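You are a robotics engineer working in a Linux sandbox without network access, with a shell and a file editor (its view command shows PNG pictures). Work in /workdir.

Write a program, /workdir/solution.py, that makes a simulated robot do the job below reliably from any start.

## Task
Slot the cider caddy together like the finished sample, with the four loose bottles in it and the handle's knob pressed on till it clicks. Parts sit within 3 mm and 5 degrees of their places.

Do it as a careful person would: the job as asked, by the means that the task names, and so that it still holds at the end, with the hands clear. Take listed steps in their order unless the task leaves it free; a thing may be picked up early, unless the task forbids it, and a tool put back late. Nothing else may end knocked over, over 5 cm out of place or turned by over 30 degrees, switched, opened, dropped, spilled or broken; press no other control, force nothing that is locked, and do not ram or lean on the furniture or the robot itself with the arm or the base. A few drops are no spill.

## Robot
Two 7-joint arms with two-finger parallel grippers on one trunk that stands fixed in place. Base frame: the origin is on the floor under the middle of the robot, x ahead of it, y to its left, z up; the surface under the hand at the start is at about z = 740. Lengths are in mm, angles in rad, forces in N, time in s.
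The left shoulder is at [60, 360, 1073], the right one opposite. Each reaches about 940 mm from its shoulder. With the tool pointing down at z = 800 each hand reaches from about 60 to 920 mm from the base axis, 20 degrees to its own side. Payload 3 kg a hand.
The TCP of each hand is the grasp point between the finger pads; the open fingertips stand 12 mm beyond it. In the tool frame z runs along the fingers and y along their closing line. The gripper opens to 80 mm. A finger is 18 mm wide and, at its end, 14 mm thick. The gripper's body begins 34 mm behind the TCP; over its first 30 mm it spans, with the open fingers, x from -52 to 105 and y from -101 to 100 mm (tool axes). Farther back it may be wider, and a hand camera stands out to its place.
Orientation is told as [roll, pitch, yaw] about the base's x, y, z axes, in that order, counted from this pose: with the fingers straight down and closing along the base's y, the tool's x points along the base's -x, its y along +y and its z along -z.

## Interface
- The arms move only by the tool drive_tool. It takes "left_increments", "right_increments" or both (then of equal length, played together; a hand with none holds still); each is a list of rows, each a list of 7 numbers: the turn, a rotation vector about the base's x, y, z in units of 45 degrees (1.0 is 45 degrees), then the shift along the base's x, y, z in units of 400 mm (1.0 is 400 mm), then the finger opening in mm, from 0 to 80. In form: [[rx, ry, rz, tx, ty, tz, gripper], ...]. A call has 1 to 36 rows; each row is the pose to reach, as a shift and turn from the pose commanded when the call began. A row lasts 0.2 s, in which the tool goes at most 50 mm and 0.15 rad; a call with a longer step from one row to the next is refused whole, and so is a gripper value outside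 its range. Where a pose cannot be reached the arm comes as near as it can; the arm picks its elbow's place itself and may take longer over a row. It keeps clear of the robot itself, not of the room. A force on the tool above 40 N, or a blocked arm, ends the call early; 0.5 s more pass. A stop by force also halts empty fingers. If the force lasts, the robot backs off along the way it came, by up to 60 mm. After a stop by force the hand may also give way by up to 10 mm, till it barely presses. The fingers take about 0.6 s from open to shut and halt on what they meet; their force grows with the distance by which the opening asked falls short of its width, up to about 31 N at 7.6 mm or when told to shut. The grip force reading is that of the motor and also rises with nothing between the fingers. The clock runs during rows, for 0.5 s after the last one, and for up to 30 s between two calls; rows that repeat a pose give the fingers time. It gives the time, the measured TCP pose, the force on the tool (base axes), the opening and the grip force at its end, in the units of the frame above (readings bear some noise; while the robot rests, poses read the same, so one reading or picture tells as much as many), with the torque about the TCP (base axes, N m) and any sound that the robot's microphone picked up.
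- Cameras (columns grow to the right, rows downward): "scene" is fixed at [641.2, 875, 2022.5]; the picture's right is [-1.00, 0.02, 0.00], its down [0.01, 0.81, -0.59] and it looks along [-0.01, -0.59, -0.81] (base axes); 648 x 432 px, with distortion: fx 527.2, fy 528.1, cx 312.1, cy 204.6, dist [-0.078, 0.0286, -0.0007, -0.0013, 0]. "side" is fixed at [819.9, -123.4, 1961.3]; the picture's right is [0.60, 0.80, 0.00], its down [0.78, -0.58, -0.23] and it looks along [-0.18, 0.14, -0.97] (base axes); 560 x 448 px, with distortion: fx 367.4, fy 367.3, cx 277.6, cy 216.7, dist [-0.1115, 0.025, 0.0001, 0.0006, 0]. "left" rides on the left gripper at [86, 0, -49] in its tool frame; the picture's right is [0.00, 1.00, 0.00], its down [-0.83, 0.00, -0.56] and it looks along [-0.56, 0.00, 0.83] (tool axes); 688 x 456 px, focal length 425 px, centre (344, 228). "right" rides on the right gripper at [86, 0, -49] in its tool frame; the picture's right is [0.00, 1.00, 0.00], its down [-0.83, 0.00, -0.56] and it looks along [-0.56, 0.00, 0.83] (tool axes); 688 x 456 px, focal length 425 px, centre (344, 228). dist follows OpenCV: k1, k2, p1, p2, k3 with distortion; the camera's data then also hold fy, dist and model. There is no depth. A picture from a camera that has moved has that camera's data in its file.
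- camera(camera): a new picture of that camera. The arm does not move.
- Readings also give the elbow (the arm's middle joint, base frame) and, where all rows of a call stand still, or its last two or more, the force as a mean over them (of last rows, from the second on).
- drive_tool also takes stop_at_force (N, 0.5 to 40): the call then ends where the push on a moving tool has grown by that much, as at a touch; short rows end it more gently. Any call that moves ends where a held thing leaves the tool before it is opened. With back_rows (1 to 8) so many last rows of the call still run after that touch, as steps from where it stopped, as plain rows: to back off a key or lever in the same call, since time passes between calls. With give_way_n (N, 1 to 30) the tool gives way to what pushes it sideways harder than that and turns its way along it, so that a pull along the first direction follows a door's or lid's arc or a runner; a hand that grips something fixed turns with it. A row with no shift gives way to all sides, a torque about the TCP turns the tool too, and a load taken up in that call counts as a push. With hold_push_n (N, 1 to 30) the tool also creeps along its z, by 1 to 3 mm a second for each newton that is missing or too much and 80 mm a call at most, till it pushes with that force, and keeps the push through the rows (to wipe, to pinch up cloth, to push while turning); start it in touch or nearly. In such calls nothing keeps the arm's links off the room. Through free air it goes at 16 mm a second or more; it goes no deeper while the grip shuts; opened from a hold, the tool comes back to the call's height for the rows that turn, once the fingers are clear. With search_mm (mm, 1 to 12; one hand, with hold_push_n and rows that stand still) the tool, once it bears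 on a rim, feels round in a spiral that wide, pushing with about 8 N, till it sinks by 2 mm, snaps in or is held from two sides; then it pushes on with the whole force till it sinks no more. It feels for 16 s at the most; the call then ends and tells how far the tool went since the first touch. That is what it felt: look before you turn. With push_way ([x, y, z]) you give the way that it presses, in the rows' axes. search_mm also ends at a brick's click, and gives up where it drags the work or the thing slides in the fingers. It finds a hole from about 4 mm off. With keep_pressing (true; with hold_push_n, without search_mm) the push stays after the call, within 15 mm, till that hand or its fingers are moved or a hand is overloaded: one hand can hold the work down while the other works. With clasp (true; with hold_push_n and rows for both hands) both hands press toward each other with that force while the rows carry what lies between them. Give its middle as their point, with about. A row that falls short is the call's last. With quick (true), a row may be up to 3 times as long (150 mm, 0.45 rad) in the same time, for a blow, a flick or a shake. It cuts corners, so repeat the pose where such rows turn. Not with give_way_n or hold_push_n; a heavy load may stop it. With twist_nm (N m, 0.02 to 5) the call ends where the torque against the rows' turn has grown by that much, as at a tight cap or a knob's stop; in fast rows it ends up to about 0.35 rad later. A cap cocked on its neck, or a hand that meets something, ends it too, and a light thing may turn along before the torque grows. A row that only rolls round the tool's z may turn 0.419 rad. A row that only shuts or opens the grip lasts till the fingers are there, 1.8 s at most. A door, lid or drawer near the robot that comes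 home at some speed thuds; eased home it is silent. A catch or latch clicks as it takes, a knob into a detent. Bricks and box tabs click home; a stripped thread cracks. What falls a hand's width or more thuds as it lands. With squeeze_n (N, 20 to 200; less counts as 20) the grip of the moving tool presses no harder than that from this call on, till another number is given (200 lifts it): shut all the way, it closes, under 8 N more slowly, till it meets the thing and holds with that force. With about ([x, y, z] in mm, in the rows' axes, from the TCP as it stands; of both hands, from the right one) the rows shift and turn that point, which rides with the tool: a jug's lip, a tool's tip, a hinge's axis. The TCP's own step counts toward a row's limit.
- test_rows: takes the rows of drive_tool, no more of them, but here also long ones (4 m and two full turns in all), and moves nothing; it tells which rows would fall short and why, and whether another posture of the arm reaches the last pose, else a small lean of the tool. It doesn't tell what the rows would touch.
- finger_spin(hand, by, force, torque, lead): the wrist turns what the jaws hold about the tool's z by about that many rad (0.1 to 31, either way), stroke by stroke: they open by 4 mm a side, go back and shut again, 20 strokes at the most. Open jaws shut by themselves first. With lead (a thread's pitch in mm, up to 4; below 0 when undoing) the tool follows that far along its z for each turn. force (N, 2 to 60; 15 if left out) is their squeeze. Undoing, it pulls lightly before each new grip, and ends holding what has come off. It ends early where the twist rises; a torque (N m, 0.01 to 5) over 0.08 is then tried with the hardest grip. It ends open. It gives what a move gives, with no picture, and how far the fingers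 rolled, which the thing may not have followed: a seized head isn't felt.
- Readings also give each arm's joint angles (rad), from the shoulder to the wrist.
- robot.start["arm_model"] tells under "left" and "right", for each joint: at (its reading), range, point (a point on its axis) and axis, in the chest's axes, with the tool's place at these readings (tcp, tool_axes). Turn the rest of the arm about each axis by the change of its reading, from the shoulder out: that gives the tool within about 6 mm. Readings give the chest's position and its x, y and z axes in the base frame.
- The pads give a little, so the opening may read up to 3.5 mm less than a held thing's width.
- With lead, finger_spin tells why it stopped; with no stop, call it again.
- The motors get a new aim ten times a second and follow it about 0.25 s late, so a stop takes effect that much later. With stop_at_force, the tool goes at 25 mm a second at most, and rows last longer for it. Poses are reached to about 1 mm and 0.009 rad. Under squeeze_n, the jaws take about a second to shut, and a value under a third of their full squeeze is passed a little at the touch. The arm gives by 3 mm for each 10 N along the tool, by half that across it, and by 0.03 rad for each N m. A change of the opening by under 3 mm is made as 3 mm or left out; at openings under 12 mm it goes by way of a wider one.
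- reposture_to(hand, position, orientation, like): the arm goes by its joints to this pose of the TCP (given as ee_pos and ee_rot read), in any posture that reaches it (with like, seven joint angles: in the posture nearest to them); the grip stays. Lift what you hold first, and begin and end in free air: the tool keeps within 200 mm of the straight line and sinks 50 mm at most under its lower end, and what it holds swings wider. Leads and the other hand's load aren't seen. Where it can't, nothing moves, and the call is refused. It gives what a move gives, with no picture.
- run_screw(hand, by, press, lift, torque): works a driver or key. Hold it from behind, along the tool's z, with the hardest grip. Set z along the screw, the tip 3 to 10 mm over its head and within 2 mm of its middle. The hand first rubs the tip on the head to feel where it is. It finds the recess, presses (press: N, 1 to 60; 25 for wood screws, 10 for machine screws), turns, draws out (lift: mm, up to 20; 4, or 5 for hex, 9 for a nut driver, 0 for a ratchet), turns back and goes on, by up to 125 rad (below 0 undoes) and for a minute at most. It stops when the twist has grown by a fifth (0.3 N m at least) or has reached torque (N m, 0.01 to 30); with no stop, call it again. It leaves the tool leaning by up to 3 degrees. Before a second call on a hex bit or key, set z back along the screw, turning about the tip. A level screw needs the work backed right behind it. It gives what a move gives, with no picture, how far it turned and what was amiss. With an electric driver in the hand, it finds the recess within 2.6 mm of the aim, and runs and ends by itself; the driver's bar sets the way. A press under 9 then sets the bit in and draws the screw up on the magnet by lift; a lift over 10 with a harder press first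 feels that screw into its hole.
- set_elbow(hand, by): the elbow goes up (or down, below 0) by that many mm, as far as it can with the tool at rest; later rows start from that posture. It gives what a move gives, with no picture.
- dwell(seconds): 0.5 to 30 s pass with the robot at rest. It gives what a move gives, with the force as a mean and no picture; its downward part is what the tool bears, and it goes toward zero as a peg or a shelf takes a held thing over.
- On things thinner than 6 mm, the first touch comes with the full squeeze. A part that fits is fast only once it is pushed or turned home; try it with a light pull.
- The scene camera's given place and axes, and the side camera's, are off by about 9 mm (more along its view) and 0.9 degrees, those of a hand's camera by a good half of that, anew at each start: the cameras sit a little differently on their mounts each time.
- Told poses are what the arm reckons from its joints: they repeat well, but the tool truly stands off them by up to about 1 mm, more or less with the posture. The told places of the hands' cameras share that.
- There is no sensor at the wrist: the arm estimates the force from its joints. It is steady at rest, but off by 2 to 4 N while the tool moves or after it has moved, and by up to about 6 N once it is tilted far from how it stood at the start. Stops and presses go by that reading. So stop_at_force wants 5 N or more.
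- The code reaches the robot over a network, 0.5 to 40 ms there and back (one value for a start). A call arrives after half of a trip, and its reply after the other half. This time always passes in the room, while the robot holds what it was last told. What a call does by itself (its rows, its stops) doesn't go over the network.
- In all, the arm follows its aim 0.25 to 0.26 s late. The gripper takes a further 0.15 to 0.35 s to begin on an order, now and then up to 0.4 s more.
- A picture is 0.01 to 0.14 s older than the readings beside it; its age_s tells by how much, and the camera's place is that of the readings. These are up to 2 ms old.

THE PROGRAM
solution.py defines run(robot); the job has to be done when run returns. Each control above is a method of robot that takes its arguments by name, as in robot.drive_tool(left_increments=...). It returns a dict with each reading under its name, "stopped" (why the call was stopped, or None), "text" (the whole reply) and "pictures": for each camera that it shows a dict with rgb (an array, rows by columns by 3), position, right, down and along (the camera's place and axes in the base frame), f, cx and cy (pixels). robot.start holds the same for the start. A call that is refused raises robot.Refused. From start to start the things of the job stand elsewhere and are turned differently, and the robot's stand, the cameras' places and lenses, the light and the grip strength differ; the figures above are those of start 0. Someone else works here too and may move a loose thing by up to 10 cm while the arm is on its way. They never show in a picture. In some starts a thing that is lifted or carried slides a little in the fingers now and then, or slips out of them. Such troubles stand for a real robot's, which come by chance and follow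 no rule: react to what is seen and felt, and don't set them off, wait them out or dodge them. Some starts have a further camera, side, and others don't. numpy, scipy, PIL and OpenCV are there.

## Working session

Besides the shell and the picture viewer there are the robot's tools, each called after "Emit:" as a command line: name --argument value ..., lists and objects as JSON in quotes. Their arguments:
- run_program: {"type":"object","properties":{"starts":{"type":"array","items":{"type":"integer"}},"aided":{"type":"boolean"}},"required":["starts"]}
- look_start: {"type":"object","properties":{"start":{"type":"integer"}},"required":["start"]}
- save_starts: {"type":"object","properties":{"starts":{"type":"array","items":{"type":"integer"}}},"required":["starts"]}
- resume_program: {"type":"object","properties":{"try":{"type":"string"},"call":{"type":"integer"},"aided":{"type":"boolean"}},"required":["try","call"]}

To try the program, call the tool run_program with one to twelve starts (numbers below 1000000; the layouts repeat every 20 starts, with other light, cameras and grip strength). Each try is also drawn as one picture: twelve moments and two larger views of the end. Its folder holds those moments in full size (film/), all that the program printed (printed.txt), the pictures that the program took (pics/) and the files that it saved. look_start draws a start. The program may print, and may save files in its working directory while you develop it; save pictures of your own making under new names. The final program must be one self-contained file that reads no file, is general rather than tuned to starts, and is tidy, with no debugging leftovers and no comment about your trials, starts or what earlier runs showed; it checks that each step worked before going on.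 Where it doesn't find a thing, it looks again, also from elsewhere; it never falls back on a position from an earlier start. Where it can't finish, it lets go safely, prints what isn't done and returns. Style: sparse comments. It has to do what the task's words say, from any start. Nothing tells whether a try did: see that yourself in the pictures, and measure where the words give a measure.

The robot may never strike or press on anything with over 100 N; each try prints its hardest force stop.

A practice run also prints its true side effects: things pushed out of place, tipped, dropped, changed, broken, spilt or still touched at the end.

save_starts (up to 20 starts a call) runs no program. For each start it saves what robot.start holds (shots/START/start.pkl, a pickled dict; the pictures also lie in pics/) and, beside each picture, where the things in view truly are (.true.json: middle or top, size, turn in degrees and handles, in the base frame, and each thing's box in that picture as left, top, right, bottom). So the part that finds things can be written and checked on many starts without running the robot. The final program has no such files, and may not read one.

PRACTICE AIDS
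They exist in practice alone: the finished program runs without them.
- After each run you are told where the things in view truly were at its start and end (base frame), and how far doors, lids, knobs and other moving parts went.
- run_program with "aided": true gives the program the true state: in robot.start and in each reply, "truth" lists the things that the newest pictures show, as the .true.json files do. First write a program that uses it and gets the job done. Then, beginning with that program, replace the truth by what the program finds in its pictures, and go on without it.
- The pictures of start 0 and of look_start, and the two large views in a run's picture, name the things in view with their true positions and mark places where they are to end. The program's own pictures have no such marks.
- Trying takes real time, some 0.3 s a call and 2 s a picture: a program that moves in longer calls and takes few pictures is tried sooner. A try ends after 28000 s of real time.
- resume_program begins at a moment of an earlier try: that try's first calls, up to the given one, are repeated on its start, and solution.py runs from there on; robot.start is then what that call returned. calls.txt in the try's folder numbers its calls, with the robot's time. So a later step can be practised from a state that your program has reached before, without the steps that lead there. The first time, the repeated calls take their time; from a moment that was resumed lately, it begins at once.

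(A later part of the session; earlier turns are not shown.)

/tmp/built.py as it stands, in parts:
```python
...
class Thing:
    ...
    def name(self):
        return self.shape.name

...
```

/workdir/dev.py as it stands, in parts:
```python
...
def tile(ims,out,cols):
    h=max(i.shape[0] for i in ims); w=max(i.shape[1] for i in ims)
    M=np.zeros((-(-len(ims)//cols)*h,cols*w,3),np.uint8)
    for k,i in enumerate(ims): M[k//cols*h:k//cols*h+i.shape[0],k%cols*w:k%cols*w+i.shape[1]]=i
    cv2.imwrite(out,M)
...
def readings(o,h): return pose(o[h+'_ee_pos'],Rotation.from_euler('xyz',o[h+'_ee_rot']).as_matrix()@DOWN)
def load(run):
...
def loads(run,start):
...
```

View /workdir/runs/015_start1/film.png

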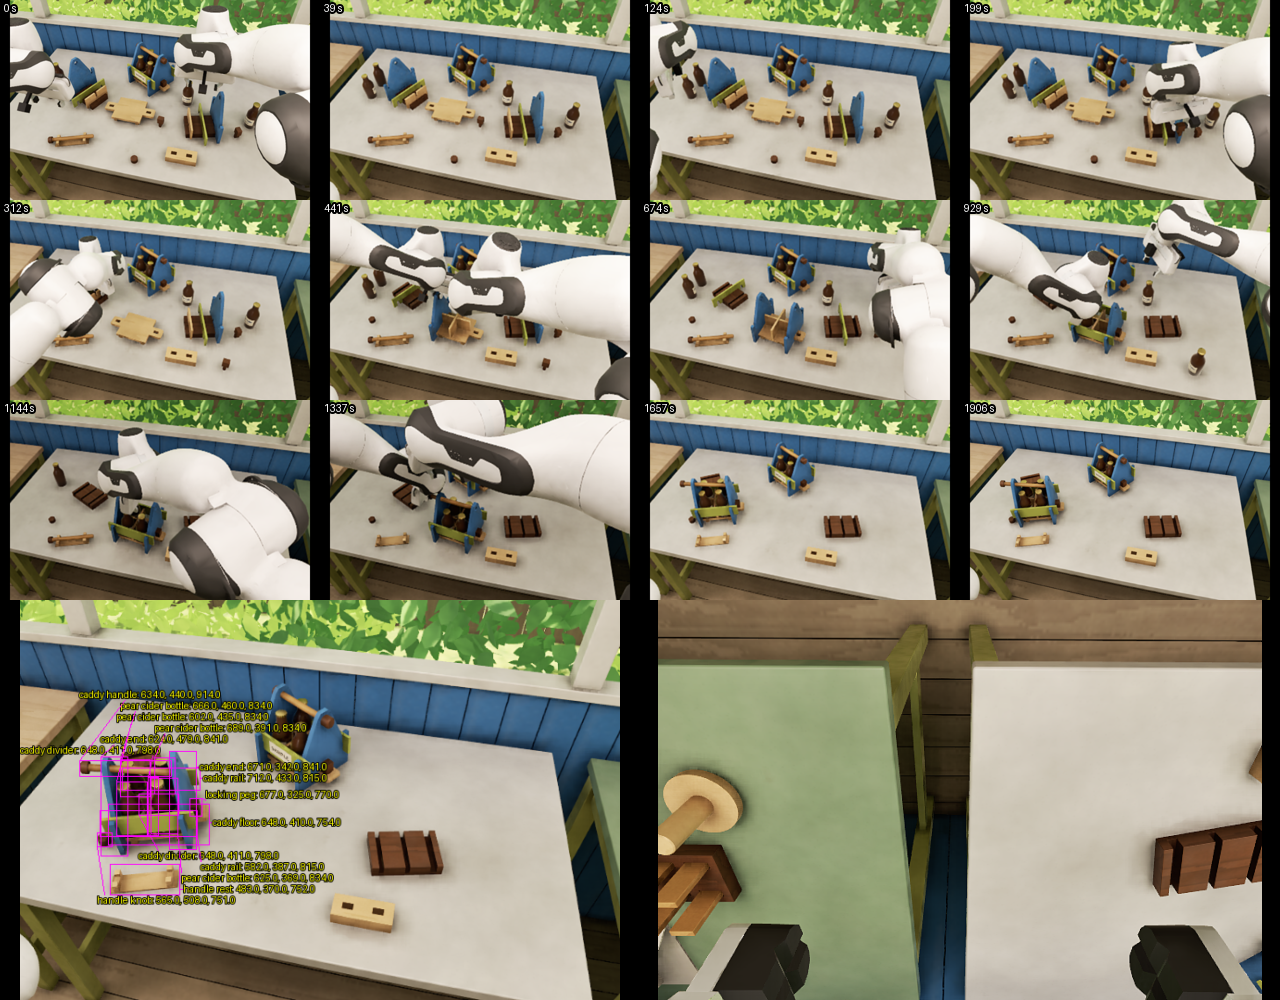

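```bash
cd /workdir; grep -n -E "^(--- step|fill|shift|correct|TROUBLE|caught|inspect|relocate|no |  R|  raise|placed)" runs/015_start1/notes.txt | cut -c1-230 | awk 'NR<=150'; ls -l --time-style=full-iso runs/015_start1/pics | sed -n '2p;$p';  ls -l --time-style=full-iso runs/015_start1/s01.pkl runs/015_start14/s01.pkl runs/015_start1/solution.py
```

```text
1:--- step 1 call 90 pic 24 cpu 34
5:shift peg [ 492. -260.  740.] 83.19649300490428 right 1.5469801218332013
11:--- step 2 call 115 pic 30 cpu 48
12:shift knob [564. 508. 740.] 2.295773868133278 left 5.6874821630772665
16:  raise the right camera cannot get a view of the knob ['lay_floor', '<genexpr>', 'shift', 'set_down', 'send_watcher', 'approach']
17:no watcher
20:--- step 3 call 141 pic 36 cpu 51
26:--- step 4 call 164 pic 42 cpu 53
27:--- step 5 call 164 pic 42 cpu 53
28:fill lower divider left 3.8 [21.  0. 53.] [ 0.  0. -1.]
38:placed lower divider [1.21 0.8 ] [-0.9   0.29  0.48  0.69 -0.39  0.  ]
39:--- step 6 call 202 pic 54 cpu 58
40:fill upper divider right 4.8 [42.  0. 53.] [ 0.  0. -1.]
49:placed upper divider [0.27 0.27] [-0.12  0.08  0.13 -0.09 -0.15  0.21]
50:--- step 7 call 235 pic 64 cpu 62
51:fill end left 0.7 [  0.   0. 198.] [ 0.  0. -1.]
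62:caught 1
70:caught 1
77:placed end [0.77 0.66] [-0.34 -1.   -0.5  -0.28  0.36  0.48]
78:--- step 8 call 308 pic 90 cpu 68
79:correct end [0.77 0.66] 0.2044788561567354
89:placed end [1.05 0.71] [ 0.16 -1.44 -0.68 -0.37 -0.01  0.61]
90:--- step 9 call 336 pic 100 cpu 70
91:correct end [1.05 0.71] 0.20179417374846337
101:placed end [0.86 0.61] [ 0.16 -1.09 -0.62 -0.3   0.03  0.52]
102:--- step 10 call 364 pic 110 cpu 73
103:fill end right 0.6 [  0.   0. 198.] [ 0.  0. -1.]
114:placed end [0.95 0.29] [ 0.3   0.65 -0.78  0.18  0.08 -0.21]
115:--- step 11 call 402 pic 122 cpu 76
116:fill peg left 5.4 [ 0.    9.56 46.82] [-0.   -0.89 -0.45]
125:placed peg [1.26 2.01] [-0.54  1.54  0.9   1.93 -0.17  0.5 ]
126:--- step 12 call 434 pic 132 cpu 83
127:shift bottle [ 492. -296.  740.] -1.3037084128050906 right 1.2862383179377703
133:--- step 13 call 461 pic 138 cpu 86
134:fill peg right 6.8 [-0.   -8.46 48.15] [ 0.    0.62 -0.79]
143:placed peg [0.65 0.71] [-0.34  0.28  0.55  0.65 -0.   -0.26]
144:--- step 14 call 494 pic 148 cpu 91
145:fill rail right 2.1 [-36.96   0.    45.86] [-0.26  0.   -0.97]
155:placed rail [1.46 0.69] [ 1.16  1.3   0.25  0.47 -0.5  -0.05]
156:--- step 15 call 528 pic 160 cpu 97
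157:fill rail left 2.4 [-36.96   0.    45.86] [-0.26  0.   -0.97]
166:placed rail [1.08 0.39] [-0.63  0.21  0.9   0.07  0.13 -0.36]
167:--- step 16 call 561 pic 170 cpu 101
168:fill bottle left 1.1 [  0.   0. 126.] [ 0.  0. -1.]
172:  REPLY 575 ['left hand out of reach, approached as far as the arm can row 1']
179:placed bottle [3.07 2.31] [ 5.67 -0.44  0.33  0.05 -2.29  0.05]
180:--- step 17 call 597 pic 182 cpu 112
181:correct bottle [3.07 2.31] 0.7990695139426244
189:placed bottle [4.49 0.64] [-3.71  1.3  -0.47  0.29 -0.57  0.2 ]
190:--- step 18 call 621 pic 190 cpu 116
191:correct bottle [4.49 0.64] 0.7486236036365939
199:placed bottle [2.99 1.41] [-1.05  1.   -1.33  0.39 -1.35  0.38]
200:--- step 19 call 644 pic 198 cpu 120
201:fill bottle right 1.6 [ -1.69   0.   125.63] [ 0.42  0.   -0.91]
211:placed bottle [1.76 1.22] [ 3.07  0.2   0.36 -0.16 -1.2   0.16]
212:--- step 20 call 677 pic 210 cpu 127
213:correct end [2.33 0.97] 0.6209092413547482
221:placed end [1.44 0.53] [-0.44 -0.78 -0.02  0.37  0.29  0.23]
222:--- step 21 call 703 pic 218 cpu 131
223:fill bottle right 1.4 [  1.69   0.   125.63] [-0.42  0.   -0.91]
237:caught 1
245:placed bottle [3.66 2.34] [-5.46  0.68  2.41  0.32  2.31  0.04]
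246:--- step 22 call 758 pic 240 cpu 149
247:correct bottle [3.66 2.34] 1.2290786553321753
255:placed bottle [2.05 1.42] [-3.61  0.27  0.49  0.21  1.4   0.04]
256:--- step 23 call 782 pic 248 cpu 154
257:fill bottle left 2.0 [ -1.69   0.   125.63] [ 0.42  0.   -0.91]
266:placed bottle [0.96 0.92] [-0.04 -0.19 -0.02 -0.71 -0.58 -0.02]
267:--- step 24 call 817 pic 258 cpu 159
269:inspect lower divider 0.8/0.3 upper divider 0.6/2.2 end 0.7/0.2 end 0.3/0.2 peg 0.7/0.6 peg 0.8/0.8 rail 0.4/0.6 rail 1.0/0.8 bottle 4.7/1.0 bottle 0.9/1.0 bottle 1.9/1.6 bottle 0.6/0.6
270:fill handle left 6.1 [-4.   0.   3.2] [ 1.  0. -0.]
279:caught 2
284:caught 2
291:caught 2
298:caught 2
304:caught 2
311:caught 2
319:caught 2
324:caught 2
326:  raise the handle does not go in ['run', 'build', '_adv', 'advance', 'fill', 'insert']
327:TROUBLE the handle does not go in
328:  REPLY 1004 ['stopped in row 13 (left hand) the held thing left the tool; the commanded pose is now the measured one']
329:  raise the handle slipped out of the fingers ['set_down', 'travel', 'move', 'drive', 'call', '__init__']
330:TROUBLE the handle slipped out of the fingers
331:relocate handle 0.13545816733067728 [[  0.72  -0.04  -0.7  836.92]
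335:relocate handle 0.48717948717948717 [[   1.      0.     -0.02  384.43]
339:--- step 25 call 1078 pic 355 cpu 199
340:correct upper divider [1.8  2.92] 14
341:--- step 26 call 1078 pic 355 cpu 200
344:  raise the floor is not where it was ['build', '_adv', 'advance', 'inspect', 'watch', '__init__']
345:TROUBLE the floor is not where it was
346:relocate floor 0.0 []
347:relocate floor 0.6030838099975131 [[ -0.33  -0.95  -0.   648.51]
351:--- step 27 call 1165 pic 380 cpu 219
353:inspect lower divider 2.9/0.5 upper divider 2.5/2.7 end 0.7/0.8 end 1.4/1.5 peg 1.2/0.7 peg 1.0/1.8 rail 0.7/0.2 rail 1.6/0.7 bottle 4.9/0.5 bottle 2.5/0.7 bottle 1.4/1.8 bottle 3.2/0.6
354:correct lower divider [2.91 0.52] 14
355:--- step 28 call 1179 pic 384 cpu 223
357:inspect lower divider 2.8/0.6 upper divider 2.7/2.6 end 0.7/0.8 end 1.3/1.5 peg 1.1/0.8 peg 1.2/1.4 rail 0.7/0.2 rail 1.6/0.7 bottle 5.5/1.0 bottle 5.7/1.1 bottle 1.5/1.9 bottle 3.5/0.4
358:correct lower divider [2.83 0.55] 14
359:--- step 29 call 1195 pic 388 cpu 227
361:inspect lower divider 3.1/0.6 upper divider 2.7/2.6 end 0.9/0.9 end 1.4/1.6 peg 1.2/1.0 peg 1.1/1.2 rail 0.7/0.3 rail 1.5/0.7 bottle 5.2/1.1 bottle 5.9/0.8 bottle 1.5/2.4 bottle 3.8/0.3
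362:correct upper divider [2.7  2.56] 14
363:--- step 30 call 1212 pic 392 cpu 231
365:inspect lower divider 3.7/0.7 upper divider 2.8/2.5 end 0.8/0.8 end 1.5/1.6 peg 1.2/1.1 peg 1.1/1.0 rail 0.8/0.3 rail 1.6/0.7 bottle 4.9/1.4 bottle 5.9/1.1 bottle 1.4/2.3 bottle 3.9/0.3
366:correct bottle [5.92 1.07] 1.827120255550867
369:  raise the left arm was stopped: out of reach ['_adv', 'advance', 'correct', 'take_hold', 'settle', 'move']
370:TROUBLE the left arm was stopped: out of reach
371:--- step 31 call 1237 pic 398 cpu 234
372:correct bottle [5.7  0.94] 1.8080066887342001
375:  raise the left arm was stopped: out of reach ['_adv', 'advance', 'correct', 'take_hold', 'settle', 'move']
376:TROUBLE the left arm was stopped: out of reach
377:--- step 32 call 1244 pic 400 cpu 235
378:correct bottle [3.91 0.35] 1.8256490445655527
381:  raise the left arm was stopped: out of reach ['_adv', 'advance', 'correct', 'take_hold', 'settle', 'move']
382:TROUBLE the left arm was stopped: out of reach
383:--- step 33 call 1251 pic 402 cpu 236
384:correct bottle [3.3  0.45] 1.8332767090880266
385:  raise the left arm was stopped: out of reach ['_adv', 'advance', 'correct', 'take_hold', 'travel', 'move']
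386:TROUBLE the left arm was stopped: out of reach
387:--- step 34 call 1254 pic 402 cpu 237
388:fill handle left 8.3 [-4.   0.   3.2] [ 1.  0. -0.]
391:  raise the handle is not where it was ['advance', 'fill', 'pick', 'take_hold', 'spot_check', '__init__']
392:TROUBLE the handle is not where it was
393:relocate handle 0.2617801047120419 [[  -1.      0.      0.02  378.8 ]
397:relocate handle 0.4179930795847751 [[   1.      0.01   -0.01  384.26]
-rw-r--r-- 1 agent agent    193 1970-01-01 00:00:00.000000000 +0000 000_left.json
-rw-r--r-- 1 agent agent 480815 1970-01-01 00:00:00.000000000 +0000 998_right.png
-rw-r--r-- 1 agent agent   6268 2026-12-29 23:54:24.286968787 +0000 runs/015_start1/s01.pkl
-rw-r--r-- 1 agent agent 102593 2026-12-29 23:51:27.126004707 +0000 runs/015_start1/solution.py
-rw-r--r-- 1 agent agent   6260 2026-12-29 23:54:17.888320469 +0000 runs/015_start14/s01.pkl
```

```bash
cd /workdir; sed -n '50,101p;167,199p;267,330p' runs/015_start1/notes.txt | cut -c1-200; ls -l --time-style=full-iso runs/015_start1/s{10,20,24,34}.pkl runs/015_start14/s13.pkl
```

```text
--- step 7 call 235 pic 64 cpu 62
fill end left 0.7 [  0.   0. 198.] [ 0.  0. -1.]
spot end [ 1. 92.] [-1.68 -0.19  0.04 -0.    0.   -0.  ]
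spot end [ 1. 98.] [-0.48 -0.13 -0.27 -0.    0.   -0.  ]
grip end 11.8 [ 0.1   0.19  1.28  0.    0.   -0.  ]
watch 0.79 floor 0.89/305 [-0.6 -0.4 -0.4  0.   0.  -0.1] end 0.88/405 [ 3.   0.6  0.   0.  -0.4  0.2]
watch 0.75 floor 0.86/283 [ 0.5 -0.2 -0.3  0.  -0.   0. ] end 0.86/376 [-0.2  0.1  0.2  0.   0.1  0.1]
touch [616.28 246.05 740.4 ] [1.4 0.  3.3]
watch 0.81 floor 0.87/258 [-0.9  0.   0.2  0.  -0.  -0.3] end 0.90/308 [-0.   1.4 -0.5  0.4 -0.2  0.1]
pushed False [1.4 0.1 0.7] 1.4375141214167293
watch 0.79 floor 0.86/259 [-0.2 -0.   0.1 -0.  -0.  -0. ] end 0.92/310 [ 0.4 -0.1 -0.7 -0.  -0.3  0.1]
pushed False [2.  0.  0.5] 1.6293266664287318
caught 1
watch 0.78 floor 0.87/284 [ 0.2  0.5 -0.1  0.  -0.   0.1] end 0.87/376 [-0.2 -0.7  0.6 -0.2  0.3 -0.1]
watch 0.77 floor 0.89/281 [-0.1 -0.4 -0.2  0.  -0.  -0. ] end 0.88/381 [ 0.4  0.1  0.   0.  -0.1  0. ]
touch [616.28 243.96 740.09] [-0.4 -0.8  1. ]
watch 0.79 floor 0.85/262 [-2.3  0.9 -0.1  0.   0.  -0.3] end 0.92/313 [ 0.6  0.7 -0.3  0.2 -0.4  0.1]
pushed False [-1.7  0.7  3.4] 0.9696884285282291
watch 0.78 floor 0.84/261 [-2.5 -0.  -0.1  0.  -0.   0. ] end 0.93/313 [ 0.2  0.4 -0.2  0.1 -0.  -0.1]
pushed False [-0.4  1.5  0.5] 1.0380130500984535
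caught 1
watch 0.75 floor 0.86/278 [ 2.   0.1  0.   0.  -0.  -0.4] end 0.89/376 [ 0.6 -1.2  0.5 -0.4  0.  -0. ]
watch 0.77 floor 0.88/314 [ 0. -0.  0. -0. -0.  0.] end 0.93/382 [-0.4 -0.  -0.1 -0.   0.1 -0. ]
touch [615.56 241.6  739.45] [ 1.2 -1.8  1.6]
watch 0.80 floor 0.85/266 [-3.2  1.4 -0.1  0.   0.  -0.3] end 0.93/312 [ 0.5  0.9  0.   0.3 -0.3  0.1]
pushed False [ 1.  -0.5 -2.9] 0.7088402021696733
watch 0.86 floor 0.83/282 [ 0.1 -0.2 -0.1  0.   0.  -0. ] end 0.95/357 [-0.4 -0.4 -0.7 -0.3  0.2 -0.1]
placed end [0.77 0.66] [-0.34 -1.   -0.5  -0.28  0.36  0.48]
--- step 8 call 308 pic 90 cpu 68
correct end [0.77 0.66] 0.2044788561567354
spot end [ 1. 92.] [-0.17 -0.94 -0.18 -0.   -0.   -0.01]
spot end [  1. 107.] [ 1.46 -0.5  -0.07 -0.   -0.   -0.  ]
grip end 11.8 [ 0.4   0.34  0.32 -0.   -0.   -0.  ]
watch 0.84 floor 0.85/284 [-0.3  0.4  0.2  0.   0.   0.1] end 0.89/304 [-2.3  1.1  0.6  0.2  0.8  0.6]
watch 0.84 floor 0.85/290 [-1.9  0.8  0.3  0.  -0.  -0.6] end 0.91/304 [-0.1  2.2 -0.   0.6  0.1  0.3]
pushed False [1.6 0.7 0.1] 1.4616608884484998
watch 0.86 floor 0.85/290 [-0.3  0.   0.2  0.  -0.   0.1] end 0.89/304 [-0.3  0.7  0.   0.2  0.1  0.1]
pushed False [0.1 1.2 1.3] 1.7593197864661028
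watch 0.87 floor 0.84/316 [-1.4 -0.7 -0.2 -0.  -0.  -0. ] end 0.92/344 [-0.8  1.7 -0.5  0.6  0.2 -0.4]
placed end [1.05 0.71] [ 0.16 -1.44 -0.68 -0.37 -0.01  0.61]
--- step 9 call 336 pic 100 cpu 70
correct end [1.05 0.71] 0.20179417374846337
spot end [ 1. 92.] [-0.87 -0.95 -0.1  -0.   -0.   -0.01]
spot end [  0.98 106.  ] [ 1.57 -0.26  0.06 -0.   -0.   -0.  ]
grip end 12.2 [-0.41 -0.84  0.42 -0.   -0.   -0.  ]
watch 0.85 floor 0.87/287 [-0.   0.2  0.2 -0.  -0.   0.1] end 0.92/304 [-1.   1.7  0.9  0.3  0.4  0.6]
watch 0.87 floor 0.85/288 [-1.5  0.7  0.2 -0.  -0.  -0.9] end 0.92/303 [-0.4  1.   0.4  0.2  0.2  0.1]
pushed False [0.6 1.6 1.2] 1.1848096224038869
watch 0.85 floor 0.84/283 [-2.2  0.6  0.3  0.  -0.  -0. ] end 0.92/303 [ 0.1  0.5  0.   0.1 -0.   0.1]
pushed False [1.4 2.4 1.8] 1.254407510833206
watch 0.86 floor 0.82/312 [-0.8 -0.4 -0.1 -0.  -0.   0.3] end 0.90/344 [-0.3  1.  -1.   0.3  0.2 -0. ]
placed end [0.86 0.61] [ 0.16 -1.09 -0.62 -0.3   0.03  0.52]
--- step 16 call 561 pic 170 cpu 101
fill bottle left 1.1 [  0.   0. 126.] [ 0.  0. -1.]
spot bottle [  0.7 137. ] [-1.58  1.04 -0.04  0.01  0.    0.01]
spot bottle [  0.68 140.  ] [-0.34 -0.03 -0.16 -0.    0.   -0.02]
grip bottle 26.2 [-0.02  0.29  0.89  0.01 -0.   -0.  ]
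  REPLY 575 ['left hand out of reach, approached as far as the arm can row 1']
watch 0.84 floor 0.66/127 [-0.4 -0.2 -0.4  0.   0.   0.1] bottle 0.67/205 [-1.2 -0.2  0.3 -0.1  0.7  0. ]
watch 0.85 floor 0.67/128 [-0.  -0.  -0.2  0.   0.   0. ] bottle 0.69/204 [ 0.1  0.   0.2 -0.  -0.1 -0. ]
watch 0.84 floor 0.66/123 [ 0.2 -0.2 -0.1  0.  -0.  -0. ] bottle 0.65/195 [ 0.4 -0.1 -0.1 -0.  -0.2  0. ]
watch 0.85 floor 0.77/102 [-0.1  0.2  0.2  0.  -0.1  0.1] bottle 0.71/70 [-4.4 -0.2  0.1 -0.2  1.9 -0. ]
pushed False [ 0.5 -1.5  0.7] 0.1832426590453281
watch 0.87 floor 0.75/99 [ 0.  0. -0.  0. -0. -0.] bottle 0.63/134 [ 0.3  0.8  0.2  0.5 -0.2  0. ]
placed bottle [3.07 2.31] [ 5.67 -0.44  0.33  0.05 -2.29  0.05]
--- step 17 call 597 pic 182 cpu 112
correct bottle [3.07 2.31] 0.7990695139426244
spot bottle [ 0.52 87.  ] [ 0.67 -0.66  0.09 -0.   -0.    0.01]
spot bottle [ 0.51 81.  ] [ 0.19  0.1   0.19 -0.    0.    0.02]
grip bottle 25.6 [-0.18 -0.02  0.09 -0.    0.    0.  ]
watch 0.84 floor 0.71/153 [-0.1  0.1 -0.2  0.   0.  -0.1] bottle 0.75/89 [-0.2  1.1 -0.1  0.4  0.1 -0. ]
watch 0.85 floor 0.70/155 [ 0.4 -0.3 -0.1  0.  -0.   0. ] bottle 0.81/95 [ 0.2 -0.5 -0.2 -0.2 -0.1  0. ]
pushed False [ 1.  -2.6  3.3] 1.1043158745544774
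watch 0.85 floor 0.75/163 [-0.2  0.1 -0.  -0.   0.  -0.1] bottle 0.60/176 [-1.7  0.9 -1.7  0.2 -1.2  0.1]
placed bottle [4.49 0.64] [-3.71  1.3  -0.47  0.29 -0.57  0.2 ]
--- step 18 call 621 pic 190 cpu 116
correct bottle [4.49 0.64] 0.7486236036365939
spot bottle [ 0.7 94. ] [ 0.91 -0.42  0.08 -0.01  0.   -0.01]
spot bottle [ 0.8 81. ] [ 0.49 -0.63  0.09 -0.   -0.    0.01]
grip bottle 25.6 [ 0.11 -0.26 -0.79 -0.    0.    0.  ]
watch 0.87 floor 0.56/66 [ 0.2 -0.2  0.1 -0.  -0.1  0.2] bottle 0.80/100 [-5.6  1.3  0.8  0.5  2.2 -0. ]
watch 0.87 floor 0.63/63 [ 0.4  0.1  0.1 -0.  -0.   0.1] bottle 0.85/104 [-0.2 -0.6  0.1 -0.3  0.1  0. ]
pushed False [-2.6 -1.9  5.6] 1.2131104537159931
watch 0.86 floor 0.65/66 [-0.6 -0.  -0.4 -0.   0.  -0.1] bottle 0.76/169 [-1.7 -0.  -2.9 -0.3 -1.2  0.3]
placed bottle [2.99 1.41] [-1.05  1.   -1.33  0.39 -1.35  0.38]
--- step 24 call 817 pic 258 cpu 159
watch 0.84 floor 0.62/291 [-0.4  1.6 -0.1 -0.  -0.  -0.1] floor 0.62/291 [-0.4  1.6 -0.1 -0.  -0.  -0.1] lower divider 0.33/92 [ 0.2  1.9 -0.3 -0.2  0.4 -0.3] upper divider 0.59/116 [ 1.4 -0.1 -0.1  0
inspect lower divider 0.8/0.3 upper divider 0.6/2.2 end 0.7/0.2 end 0.3/0.2 peg 0.7/0.6 peg 0.8/0.8 rail 0.4/0.6 rail 1.0/0.8 bottle 4.7/1.0 bottle 0.9/1.0 bottle 1.9/1.6 bottle 0.6/0.6
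fill handle left 6.1 [-4.   0.   3.2] [ 1.  0. -0.]
spot handle [  0.75 150.  ] [-0.28 -0.29  0.23  0.   -0.    0.  ]
spot handle [ 0.75 96.  ] [-0.33 -0.12 -0.16 -0.    0.    0.  ]
grip handle 26.6 [-0.68  0.05 -0.48  0.   -0.   -0.  ]
watch 0.85 floor 0.50/116 [-1.  -1.1 -0.1 -0.   0.   0.1] handle 0.92/190 [-0.3  0.5 -0.1  0.4  0.1  0. ]
watch 0.86 floor 0.58/132 [ 0.  -0.1 -0.  -0.1 -0.  -0. ] handle 0.95/172 [-0.   0.1 -0.  -0.   0.3  0. ]
watch 0.88 floor 0.60/135 [ 0.1  0.2 -0.1 -0.  -0.   0. ] handle 0.86/160 [-0.2  0.  -0.2  0.5 -0.7 -0. ]
watch 0.78 floor 0.55/133 [ 0.2 -0.4  0.3  0.  -0.2  0.1] handle 0.83/136 [ 0.4  0.   0.4 -0.  -0.9 -0. ]
pushed False [1.7 0.5 3.7] 9.800550653890754
caught 2
watch 0.86 floor 0.55/136 [-0.1  0.4 -0.  -0.   0.1 -0.1] handle 0.88/140 [-0.  -0.  -0.1 -0.  -0.  -0. ]
watch 0.87 floor 0.57/135 [-0.1 -0.4 -0.1 -0.   0.  -0. ] handle 0.84/157 [-0.2 -0.  -0.3  0.2 -0.3 -0. ]
watch 0.65 floor 0.56/128 [-0.6  0.1  0.4 -0.  -0.2  0. ] handle 0.78/145 [ 0.5  0.   0.1 -0.  -3.1  0.1]
pushed True [ 1.7 -0.1  1.1] 24.00734886651068
caught 2
watch 0.84 floor 0.55/134 [-0.3  0.1  0.1 -0.   0.1 -0. ] handle 0.88/140 [ 0.  -0.   0.1 -0.1 -0.1 -0. ]
watch 0.85 floor 0.57/134 [-0.3 -0.2  0.  -0.   0.1  0. ] handle 0.88/154 [ 0.  -0.  -0.3  0.1 -1.8  0. ]
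watch 0.86 floor 0.57/134 [ 0.2  0.1  0.  -0.   0.  -0.1] handle 0.90/155 [ 0.3 -0.   0.1 -0.1 -1.7 -0. ]
watch 0.84 floor 0.56/133 [-0.1  0.2  0.  -0.   0.   0.1] handle 0.88/155 [ 0.2 -0.  -0.  -0.1 -1.8  0. ]
watch 0.56 floor 0.50/133 [ 0.4 -0.2  0.6  0.  -0.1 -0.1] handle 0.71/140 [ 0.2 -0.   0.3  0.   0.8 -0. ]
pushed False [-0.7  0.2  4.7] 8.062669672719672
caught 2
watch 0.83 floor 0.54/134 [-0.3 -0.  -0.2 -0.   0.   0.2] handle 0.85/155 [-0.7  0.  -0.7  0.3 -0.6  0. ]
watch 0.85 floor 0.56/133 [-0.1 -0.1 -0.  -0.   0.  -0. ] handle 0.83/156 [ 0.6  0.   0.3 -0.1 -1.9  0. ]
watch 0.84 floor 0.57/134 [-0.  0. -0. -0.  0.  0.] handle 0.89/151 [ 0.1  0.  -0.1  0.1 -1.5  0.1]
watch 0.84 floor 0.60/133 [ 0.  -0.2 -0.  -0.  -0.   0. ] handle 0.89/145 [ 0.4  0.   0.1 -0.1 -1.8  0. ]
watch 0.70 floor 0.63/129 [-0.1 -0.   0.3 -0.  -0.2 -0. ] handle 0.81/124 [-0.7 -0.  -0.7  0.5 -0.6  0.1]
pushed True [1.1 1.8 1.5] 27.969197830004454
caught 2
watch 0.84 floor 0.62/134 [ 0.1  0.1  0.2 -0.  -0.  -0. ] handle 0.86/126 [ 0.5  0.   0.5 -0.4  0.4 -0.1]
watch 0.82 floor 0.60/136 [-0.1  0.  -0.  -0.   0.1 -0.1] handle 0.85/134 [ 0.4  0.   0.3 -0.3 -0.1 -0.1]
watch 0.82 floor 0.57/133 [-0.2 -0.   0.1 -0.   0.  -0. ] handle 0.81/141 [-0.3 -0.  -0.3  0.1 -0.4  0. ]
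watch 0.80 floor 0.80/139 [ 0.5 -0.2  0.3 -0.  -0.2  0.1] handle 0.96/114 [ 0.7  0.   0.4 -0.2 -1.5  0. ]
pushed True [-0.1  0.   1.1] 24.243425474645363
caught 2
watch 0.83 floor 0.66/136 [-0.2  0.1  0.1  0.   0.1 -0.1] handle 0.91/120 [-0.2 -0.  -0.2  0.1 -0.1 -0. ]
watch 0.82 floor 0.65/133 [-0.1 -0.1  0.  -0.   0.  -0.1] handle 0.84/134 [ 0.  -0.  -0.2  0.1 -3.   0.1]
watch 0.82 floor 0.67/135 [-0.2  0.2 -0.  -0.   0.   0. ] handle 0.91/127 [ 0.3 -0.  -0.2  0.  -3.8  0.1]
watch 0.83 floor 0.72/135 [-0.1 -0.  -0.1  0.   0.   0. ] handle 0.89/127 [ 0.6 -0.1  0.  -0.2 -4.8  0. ]
watch 0.86 floor 0.78/131 [-0.4 -0.   0.1 -0.  -0.2  0.1] handle 0.87/112 [ 0.6  0.   0.5 -0.3  1.7 -0.1]
pushed True [-0.4  0.8  3.4] 31.808330363455553
caught 2
watch 0.84 floor 0.67/135 [ 0.3 -0.1  0.1 -0.   0.  -0.1] handle 0.91/114 [ 0.2  0.   0.1 -0.1  0.1 -0. ]
watch 0.82 floor 0.54/133 [-0.2  0.1  0.2 -0.   0.1 -0. ] handle 0.89/125 [-0.9 -0.1 -0.7  0.3 -2.2  0. ]
watch 0.82 floor 0.57/131 [-0.   0.1  0.5 -0.   0.2 -0.1] handle 0.91/111 [ 1.5 -0.   0.5 -0.5 -2.9 -0.1]
watch 0.81 floor 0.60/129 [ 0.4  0.2  0.5 -0.   0.1  0.1] handle 0.88/106 [ 0.2  0.   0.  -0.3 -1.6 -0.1]
watch 0.48 floor 0.55/130 [-0.4 -0.1 -0.2 -0.  -0.1  0.6] handle 0.67/94 [ 0.4  0.   0.3 -0.1 -0.3 -0. ]
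watch 0.56 floor 0.30/127 [-2.8 -0.2  0.1  0.  -0.2  0.8] handle 0.69/94 [ 0.2 -0.   0.2 -0.1 -0.4 -0.1]
pushed True [ 0.3 -2.3  2.5] 22.83576097453836
caught 2
watch 0.78 floor 0.47/130 [ 2.   0.6 -0.1 -0.  -0.  -0.2] handle 0.85/96 [ 0.6  0.   0.2 -0.2  0.5 -0.1]
watch 0.79 floor 0.56/133 [ 0.4 -0.1 -0.2  0.  -0.   0. ] handle 0.92/109 [-1.2 -0.  -0.6  0.3 -0.2  0. ]
watch 0.79 floor 0.51/132 [-0.3  0.2 -0.   0.  -0.  -0. ] handle 0.82/107 [ 0.1  0.  -0.1  0.3 -1.1  0.1]
pushed True [-1.1 -2.6  4.2] 34.60095022251713
caught 2
watch 0.78 floor 0.53/129 [-0.2  0.1  0.1  0.  -0.  -0. ] handle 0.83/107 [ 0.  -0.  -0.   0.1 -0.2  0. ]
  raise the handle does not go in ['run', 'build', '_adv', 'advance', 'fill', 'insert']
TROUBLE the handle does not go in
  REPLY 1004 ['stopped in row 13 (left hand) the held thing left the tool; the commanded pose is now the measured one']
  raise the handle slipped out of the fingers ['set_down', 'travel', 'move', 'drive', 'call', '__init__']
TROUBLE the handle slipped out of the fingers
-rw-r--r-- 1 agent agent 6268 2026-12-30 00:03:26.990162400 +0000 runs/015_start1/s10.pkl
-rw-r--r-- 1 agent agent 6268 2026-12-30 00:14:21.754491316 +0000 runs/015_start1/s20.pkl
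-rw-r--r-- 1 agent agent 6268 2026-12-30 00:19:49.117486170 +0000 runs/015_start1/s24.pkl
-rw-r--r-- 1 agent agent 6268 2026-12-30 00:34:05.929708780 +0000 runs/015_start1/s34.pkl
-rw-r--r-- 1 agent agent 6260 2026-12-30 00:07:48.492598513 +0000 runs/015_start14/s13.pkl
```

```bash
cd /workdir; cat > tr.py <<'E'
# tr.py run start from to name... : truth of things at camera calls
import pickle,sys,numpy as np
log=pickle.load(open('/workdir/runs/%03d_start%s/log.pkl'%(int(sys.argv[1]),sys.argv[2]),'rb'))
last={};pic=0
for k,(n,kw,o) in enumerate(log):
    if n=='camera': pic+=1
    if not int(sys.argv[3])<=k<=int(sys.argv[4]) or not o or not o.get('truth'): continue
    row=[]
    for t in o['truth']:
        if any(w in t['name'] for w in sys.argv[5:]):
            s='%s %s y%s t%s'%(t['name'].split()[-1],' '.join('%g'%c for c in t['centre']),t['yaw'],t.get('tilt'))
            if s not in last: row.append(s);last[s]=1
    if row: print(k,'pic',pic,kw.get('camera'),'; '.join(row))
E
python3 tr.py 15 1 817 1003 floor "caddy handle" end; python3 - <<'E'
import pickle
log=pickle.load(open('/workdir/runs/015_start1/log.pkl','rb'))
for k in range(860,900):
    n,kw,o=log[k]
    if n=='drive_tool': print(k,[x for x in kw if 'incr' in x][0][:4],len(list(kw.values())[0]),kw.get('stop_at_force'),o['left_ee_pos'],o['left_force'],o['left_width'],o['stopped'])
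print(log[861][2].get('truth',[None])[:1], [o['truth'][0] for n,kw,o in log[850:870] if o and o.get('truth')][:1])
E
```

```text
817 pic 258 right floor 591 106 754 y-100.0 t0; end 604 177 841 y-10.0 t0; end 579 34 841 y-10.0 t0; handle 482 370 764 y20.0 t90
847 pic 264 None handle 482 370 764 y19.0 t90
848 pic 264 None handle 482 369 804 y20.0 t90
849 pic 264 None handle 483 369 804 y20.0 t90
850 pic 264 None handle 624 300 920 y-10.0 t90
852 pic 264 None handle 624 299 920 y-9.0 t90
855 pic 266 None handle 625 298 920 y-10.0 t90
856 pic 266 None handle 623 283 920 y-9.0 t90
860 pic 268 None handle 621 284 920 y-14.0 t90
861 pic 268 None handle 622 284 921 y-12.0 t90
862 pic 268 None end 579 35 841 y-10.0 t0; handle 597 142 919 y-12.0 t90
865 pic 270 None handle 597 142 919 y-10.0 t90
866 pic 270 None handle 598 142 919 y-10.0 t90
867 pic 270 None end 604 178 841 y-10.0 t0; handle 598 143 919 y-12.0 t90
868 pic 270 None end 603 172 841 y-10.0 t4; end 578 30 841 y-10.0 t3; handle 591 105 920 y-12.0 t90
871 pic 272 None handle 596 132 920 y-12.0 t90
874 pic 274 None end 604 179 841 y-10.0 t0; handle 598 143 919 y-8.0 t90
878 pic 276 None handle 599 144 919 y-11.0 t90
879 pic 276 None handle 599 144 920 y-16.0 t89
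880 pic 276 None floor 591 105 754 y-100.0 t0; end 602 170 841 y-10.0 t4; end 578 28 841 y-10.0 t4; handle 594 119 922 y-21.0 t88
883 pic 278 None handle 597 132 921 y-21.0 t88
886 pic 280 None handle 597 140 919 y-12.0 t90
887 pic 280 None end 604 178 841 y-10.0 t1; end 579 35 841 y-10.0 t1; handle 597 142 920 y-13.0 t89
888 pic 280 None handle 597 142 920 y-15.0 t89
891 pic 282 None end 604 179 841 y-10.0 t1; handle 597 144 920 y-14.0 t89
894 pic 284 None handle 597 144 919 y-12.0 t90
895 pic 284 None handle 597 145 920 y-13.0 t89
896 pic 284 None handle 597 145 920 y-15.0 t89
899 pic 286 None end 602 171 841 y-10.0 t4; handle 592 109 920 y-12.0 t90
901 pic 288 right handle 592 108 920 y-12.0 t90
902 pic 288 None handle 596 137 920 y-12.0 t90
905 pic 290 None handle 599 142 920 y-13.0 t89
906 pic 290 None handle 599 142 920 y-14.0 t89
907 pic 290 None handle 599 142 920 y-16.0 t89
910 pic 292 None handle 599 144 920 y-13.0 t89
911 pic 292 None end 605 178 841 y-10.0 t1; handle 600 144 920 y-12.0 t90
912 pic 292 None handle 600 145 920 y-14.0 t89
915 pic 294 None handle 600 145 920 y-15.0 t89
916 pic 294 None end 605 177 841 y-10.0 t0; handle 600 143 920 y-15.0 t89
917 pic 294 None end 579 34 841 y-10.0 t1; handle 601 145 920 y-13.0 t89
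920 pic 296 None end 604 170 841 y-10.0 t4; handle 596 120 920 y-14.0 t89
922 pic 298 right handle 596 120 920 y-13.0 t89
923 pic 298 None end 605 174 841 y-10.0 t2; end 578 31 841 y-10.0 t2; handle 598 128 920 y-13.0 t89
925 pic 300 right end 578 32 841 y-10.0 t1
926 pic 300 None handle 599 136 919 y-8.0 t90
927 pic 300 None handle 599 136 919 y-5.0 t91
931 pic 302 None handle 599 142 919 y-9.0 t90
936 pic 304 None handle 599 142 919 y-6.0 t91
937 pic 304 None handle 599 142 919 y-8.0 t90
938 pic 304 None end 604 171 841 y-10.0 t4; end 578 29 841 y-10.0 t3; handle 595 119 921 y-15.0 t89
941 pic 306 None handle 597 132 920 y-15.0 t89
944 pic 308 None end 605 178 841 y-10.0 t0; handle 599 142 920 y-17.0 t89
945 pic 308 None handle 599 143 921 y-21.0 t88
946 pic 308 None end 579 33 841 y-10.0 t0; handle 599 142 921 y-23.0 t87
947 pic 309 left handle 599 142 921 y-24.0 t87
950 pic 310 None handle 599 142 921 y-19.0 t88
951 pic 310 None handle 600 142 922 y-27.0 t86
954 pic 312 None handle 599 142 921 y-21.0 t87
955 pic 312 None handle 600 142 922 y-29.0 t86
956 pic 312 None handle 600 142 922 y-28.0 t86
959 pic 314 None floor 591 104 754 y-100.0 t0; end 578 30 841 y-10.0 t2; handle 597 126 922 y-21.0 t88
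962 pic 316 None handle 598 131 922 y-22.0 t87
965 pic 318 None handle 597 137 921 y-18.0 t88
966 pic 318 None handle 596 137 921 y-18.0 t88
967 pic 318 None handle 596 138 920 y-17.0 t88
970 pic 320 None end 604 179 841 y-10.0 t2; end 580 37 841 y-10.0 t3; handle 597 142 921 y-22.0 t87
971 pic 320 None handle 597 143 921 y-23.0 t87
972 pic 320 None handle 597 143 922 y-24.0 t87
975 pic 322 None end 604 180 841 y-10.0 t3; end 580 38 841 y-10.0 t4; handle 597 146 921 y-20.0 t88
976 pic 322 None handle 597 148 921 y-19.0 t88
977 pic 322 None end 604 180 841 y-10.0 t2; handle 597 148 921 y-17.0 t88
979 pic 324 right handle 597 147 921 y-17.0 t88
980 pic 324 None end 601 170 841 y-10.0 t4; handle 592 120 921 y-17.0 t88
983 pic 326 None end 602 177 841 y-10.0 t0; handle 594 135 921 y-17.0 t88
986 pic 328 None handle 597 143 921 y-13.0 t89
987 pic 328 None handle 598 143 920 y-11.0 t90
988 pic 328 None handle 597 142 920 y-12.0 t90
991 pic 330 None handle 598 142 920 y-11.0 t90
992 pic 330 None end 602 178 841 y-10.0 t1
993 pic 330 None end 603 178 841 y-10.0 t1; handle 598 143 920 y-12.0 t90
994 pic 330 None end 603 176 841 y-10.0 t0; handle 597 139 920 y-15.0 t89
997 pic 332 None handle 598 141 920 y-16.0 t89
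1000 pic 334 None handle 598 142 920 y-12.0 t89
1001 pic 334 None floor 613 238 754 y-100.0 t0; end 627 316 841 y-10.0 t5; end 602 174 841 y-10.0 t5; handle 622 283 921 y-23.0 t87
1002 pic 334 None floor 613 239 758 y-100.0 t3; end 628 322 841 y-10.0 t8; end 603 180 849 y-10.0 t9; handle 624 296 921 y-22.0 t87
860 left 1 None [638.2, 372.9, 925.2] [0.0, -0.8, 1.1] 26.6 None
861 left 1 None [638.4, 372.9, 925.9] [1.1, -0.8, 0.5] 26.6 None
862 left 36 7 [613.5, 231.6, 924.3] [1.3, 0.5, 0.7] 26.6 None
865 left 3 None [612.7, 231.7, 924.6] [1.2, -0.1, 0.6] 26.6 None
866 left 1 None [612.8, 230.7, 924.6] [-0.2, 1.5, 4.5] 26.6 None
867 left 1 None [613.6, 231.8, 924.3] [-0.2, -0.2, 2.5] 26.6 None
868 left 16 7 [606.4, 194.5, 924.9] [1.7, 0.5, 3.7] 26.6 None
871 left 9 None [610.9, 221.5, 924.9] [-1.5, -2.7, 0.7] 26.6 None
874 left 4 None [612.9, 232.6, 924.8] [0.4, -0.3, 0.9] 26.6 None
877 left 2 None [613.0, 232.3, 924.9] [-0.1, -1.3, 2.0] 26.6 None
878 left 1 None [613.7, 232.6, 924.5] [1.6, -1.9, 4.2] 26.6 None
879 left 1 None [613.4, 232.9, 924.0] [0.4, -0.2, 5.2] 26.6 None
880 left 15 7 [608.4, 208.6, 923.9] [1.7, -0.1, 1.1] 26.6 stopped in row 13 (left hand): the force on the tool changed by as much as was asked; the commanded pose now lies on the row's line, as far along as the tool got
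883 left 7 None [610.8, 220.9, 923.5] [0.4, -3.2, 0.6] 26.6 None
886 left 5 None [612.3, 229.0, 924.6] [1.0, -5.2, 2.1] 26.6 None
887 left 1 None [611.8, 230.6, 924.3] [-0.2, -3.7, 1.5] 26.6 None
888 left 1 None [611.9, 230.7, 924.2] [2.4, -2.7, 0.6] 26.6 None
891 left 4 None [612.0, 232.4, 924.2] [1.6, -3.9, 2.6] 26.6 None
894 left 4 None [612.2, 232.8, 924.6] [-1.0, -1.9, 2.3] 26.6 None
895 left 1 None [611.8, 233.4, 924.4] [0.2, -1.5, 2.9] 26.6 None
896 left 1 None [611.8, 233.5, 924.2] [-0.1, -2.3, 0.1] 26.6 None
899 left 15 7 [606.4, 197.0, 925.3] [-0.7, 0.2, 4.7] 26.6 None
[{'name': 'caddy floor', 'centre': [591.0, 106.0, 754.0], 'size': [232.0, 128.0, 28.0], 'yaw': -100.0, 'tilt': 0, 'foot_top_z': [740.0, 768.0]}] [{'name': 'caddy floor', 'centre': [591.0, 106.0, 754.0], 'size': [232.0, 128.0, 28.0], 'yaw': -100.0, 'tilt': 0, 'foot_top_z': [740.0, 768.0]}]
```

```bash
cd /workdir; python3 - <<'E'
from dev import *
log,pics=loads(15,1)
for k in list(range(849,902))+list(range(944,960)):
    n,kw,o=log[k]
    if n=='drive_tool' and 'left_increments' in kw:
        T=readings(o,'left');h=[t for t in o.get('truth',[]) if t['name']=='caddy handle']
        print(k,T[:3,3],'pitch %.1f yaw %.1f roll %.1f'%(np.degrees(np.arcsin(T[2,2])),np.degrees(np.arctan2(T[1,2],T[0,2])),np.degrees(np.arcsin(T[2,1]))),o['left_ft_torque'],h and (h[0]['centre'],h[0]['tilt'],h[0]['foot_top_z']))
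ims=[cv2.resize(pics[k]['rgb'][...,::-1],None,fx=1,fy=1) for k in (268,269,270,271,308,309)]
tile(ims,'v/a.png',2)
E
```

```text
850 [641.1 388.7 925. ] pitch -89.6 yaw -26.0 roll 0.4 [0.14, -0.04, -0.03] ([624.0, 300.0, 920.0], 90, [903.0, 936.0])
855 [641.1 387.3 925.4] pitch -89.8 yaw -133.3 roll -0.1 [0.27, 0.16, -0.03] ([625.0, 298.0, 920.0], 90, [904.0, 936.0])
856 [639.4 372.  925.1] pitch -89.8 yaw -54.7 roll 0.1 [0.08, 0.1, 0.07] ([623.0, 283.0, 920.0], 90, [904.0, 936.0])
859 [639.4 371.8 925. ] pitch -89.8 yaw -54.7 roll 0.1 [0.2, 0.07, 0.1] ([623.0, 283.0, 920.0], 90, [903.0, 936.0])
860 [638.2 372.9 925.2] pitch -89.3 yaw -109.7 roll -0.1 [0.25, 0.07, 0.06] ([621.0, 284.0, 920.0], 90, [904.0, 937.0])
861 [638.4 372.9 925.9] pitch -89.3 yaw -61.8 roll 0.4 [0.27, 0.12, 0.11] ([622.0, 284.0, 921.0], 90, [904.0, 937.0])
862 [613.5 231.6 924.3] pitch -89.3 yaw -61.9 roll 0.4 [-0.02, 0.34, 0.0] ([597.0, 142.0, 919.0], 90, [903.0, 936.0])
865 [612.7 231.7 924.6] pitch -89.8 yaw -43.4 roll 0.2 [0.01, 0.24, 0.05] ([597.0, 142.0, 919.0], 90, [903.0, 935.0])
866 [612.8 230.7 924.6] pitch -89.8 yaw 80.8 roll -0.0 [-0.15, 0.19, 0.01] ([598.0, 142.0, 919.0], 90, [903.0, 935.0])
867 [613.6 231.8 924.3] pitch -89.8 yaw 80.7 roll 0.0 [-0.08, 0.19, -0.01] ([598.0, 143.0, 919.0], 90, [903.0, 936.0])
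868 [606.4 194.5 924.9] pitch -89.6 yaw 80.8 roll 0.0 [0.17, 0.23, 0.01] ([591.0, 105.0, 920.0], 90, [903.0, 937.0])
871 [610.9 221.5 924.9] pitch -89.6 yaw 80.8 roll 0.0 [0.41, -0.2, 0.04] ([596.0, 132.0, 920.0], 90, [903.0, 937.0])
874 [612.9 232.6 924.8] pitch -88.9 yaw 66.1 roll 0.3 [0.05, 0.11, 0.13] ([598.0, 143.0, 919.0], 90, [903.0, 936.0])
877 [613.  232.3 924.9] pitch -88.7 yaw 75.7 roll 0.1 [0.11, 0.08, 0.11] ([598.0, 143.0, 919.0], 90, [903.0, 936.0])
878 [613.7 232.6 924.5] pitch -88.6 yaw 76.1 roll 0.1 [0.1, 0.21, 0.12] ([599.0, 144.0, 919.0], 90, [903.0, 936.0])
879 [613.4 232.9 924. ] pitch -88.4 yaw 85.3 roll -0.1 [-0.04, 0.18, 0.05] ([599.0, 144.0, 920.0], 89, [902.0, 938.0])
880 [608.4 208.6 923.9] pitch -88.2 yaw 84.9 roll -0.1 [0.34, 0.21, 0.14] ([594.0, 119.0, 922.0], 88, [902.0, 941.0])
883 [610.8 220.9 923.5] pitch -88.2 yaw 84.9 roll -0.1 [0.47, 0.12, 0.12] ([597.0, 132.0, 921.0], 88, [901.0, 941.0])
886 [612.3 229.  924.6] pitch -85.9 yaw 79.1 roll 0.1 [0.51, 0.0, 0.07] ([597.0, 140.0, 919.0], 90, [903.0, 936.0])
887 [611.8 230.6 924.3] pitch -85.0 yaw 78.2 roll 0.2 [0.3, -0.12, 0.1] ([597.0, 142.0, 920.0], 89, [902.0, 937.0])
888 [611.9 230.7 924.2] pitch -85.2 yaw 82.6 roll -0.2 [0.41, 0.11, 0.18] ([597.0, 142.0, 920.0], 89, [902.0, 938.0])
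891 [612.  232.4 924.2] pitch -83.5 yaw 80.3 roll 0.1 [0.34, 0.07, 0.07] ([597.0, 144.0, 920.0], 89, [902.0, 938.0])
894 [612.2 232.8 924.6] pitch -82.0 yaw 80.0 roll 0.1 [0.21, -0.06, -0.01] ([597.0, 144.0, 919.0], 90, [902.0, 937.0])
895 [611.8 233.4 924.4] pitch -81.4 yaw 77.4 roll 0.5 [0.09, 0.06, 0.02] ([597.0, 145.0, 920.0], 89, [902.0, 937.0])
896 [611.8 233.5 924.2] pitch -81.7 yaw 81.6 roll -0.1 [0.26, -0.03, 0.06] ([597.0, 145.0, 920.0], 89, [902.0, 938.0])
899 [606.4 197.  925.3] pitch -81.7 yaw 80.8 roll 0.0 [0.34, 0.04, 0.28] ([592.0, 109.0, 920.0], 90, [903.0, 937.0])
944 [615.3 229.1 924. ] pitch -73.3 yaw 79.3 roll 0.2 [0.18, 0.04, 0.11] ([599.0, 142.0, 920.0], 89, [901.0, 939.0])
945 [614.3 230.5 923.5] pitch -72.6 yaw 78.6 roll 0.5 [0.12, 0.07, 0.18] ([599.0, 143.0, 921.0], 88, [900.0, 941.0])
946 [614.6 229.4 923.1] pitch -73.0 yaw 80.8 roll -0.1 [0.06, 0.14, 0.13] ([599.0, 142.0, 921.0], 87, [900.0, 942.0])
949 [614.5 228.6 923.1] pitch -70.2 yaw 79.5 roll 0.3 [0.19, 0.15, 0.19] ([599.0, 142.0, 921.0], 87, [900.0, 943.0])
950 [614.2 229.1 923.8] pitch -69.2 yaw 79.3 roll 0.4 [0.06, 0.1, 0.2] ([599.0, 142.0, 921.0], 88, [901.0, 941.0])
951 [614.8 229.2 922.5] pitch -70.0 yaw 80.0 roll 0.1 [-0.01, 0.15, 0.08] ([600.0, 142.0, 922.0], 86, [899.0, 944.0])
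954 [614.5 228.5 923.8] pitch -65.8 yaw 79.9 roll 0.1 [0.06, 0.3, 0.14] ([599.0, 142.0, 921.0], 87, [900.0, 942.0])
955 [614.1 228.5 922.2] pitch -66.0 yaw 80.4 roll 0.1 [0.07, 0.19, -0.01] ([600.0, 142.0, 922.0], 86, [899.0, 946.0])
956 [613.8 228.5 922.2] pitch -65.8 yaw 79.3 roll 0.6 [-0.07, 0.21, -0.02] ([600.0, 142.0, 922.0], 86, [899.0, 946.0])
959 [611.2 212.8 924.2] pitch -65.4 yaw 79.6 roll 0.5 [0.02, 0.22, -0.11] ([597.0, 126.0, 922.0], 88, [901.0, 942.0])
```

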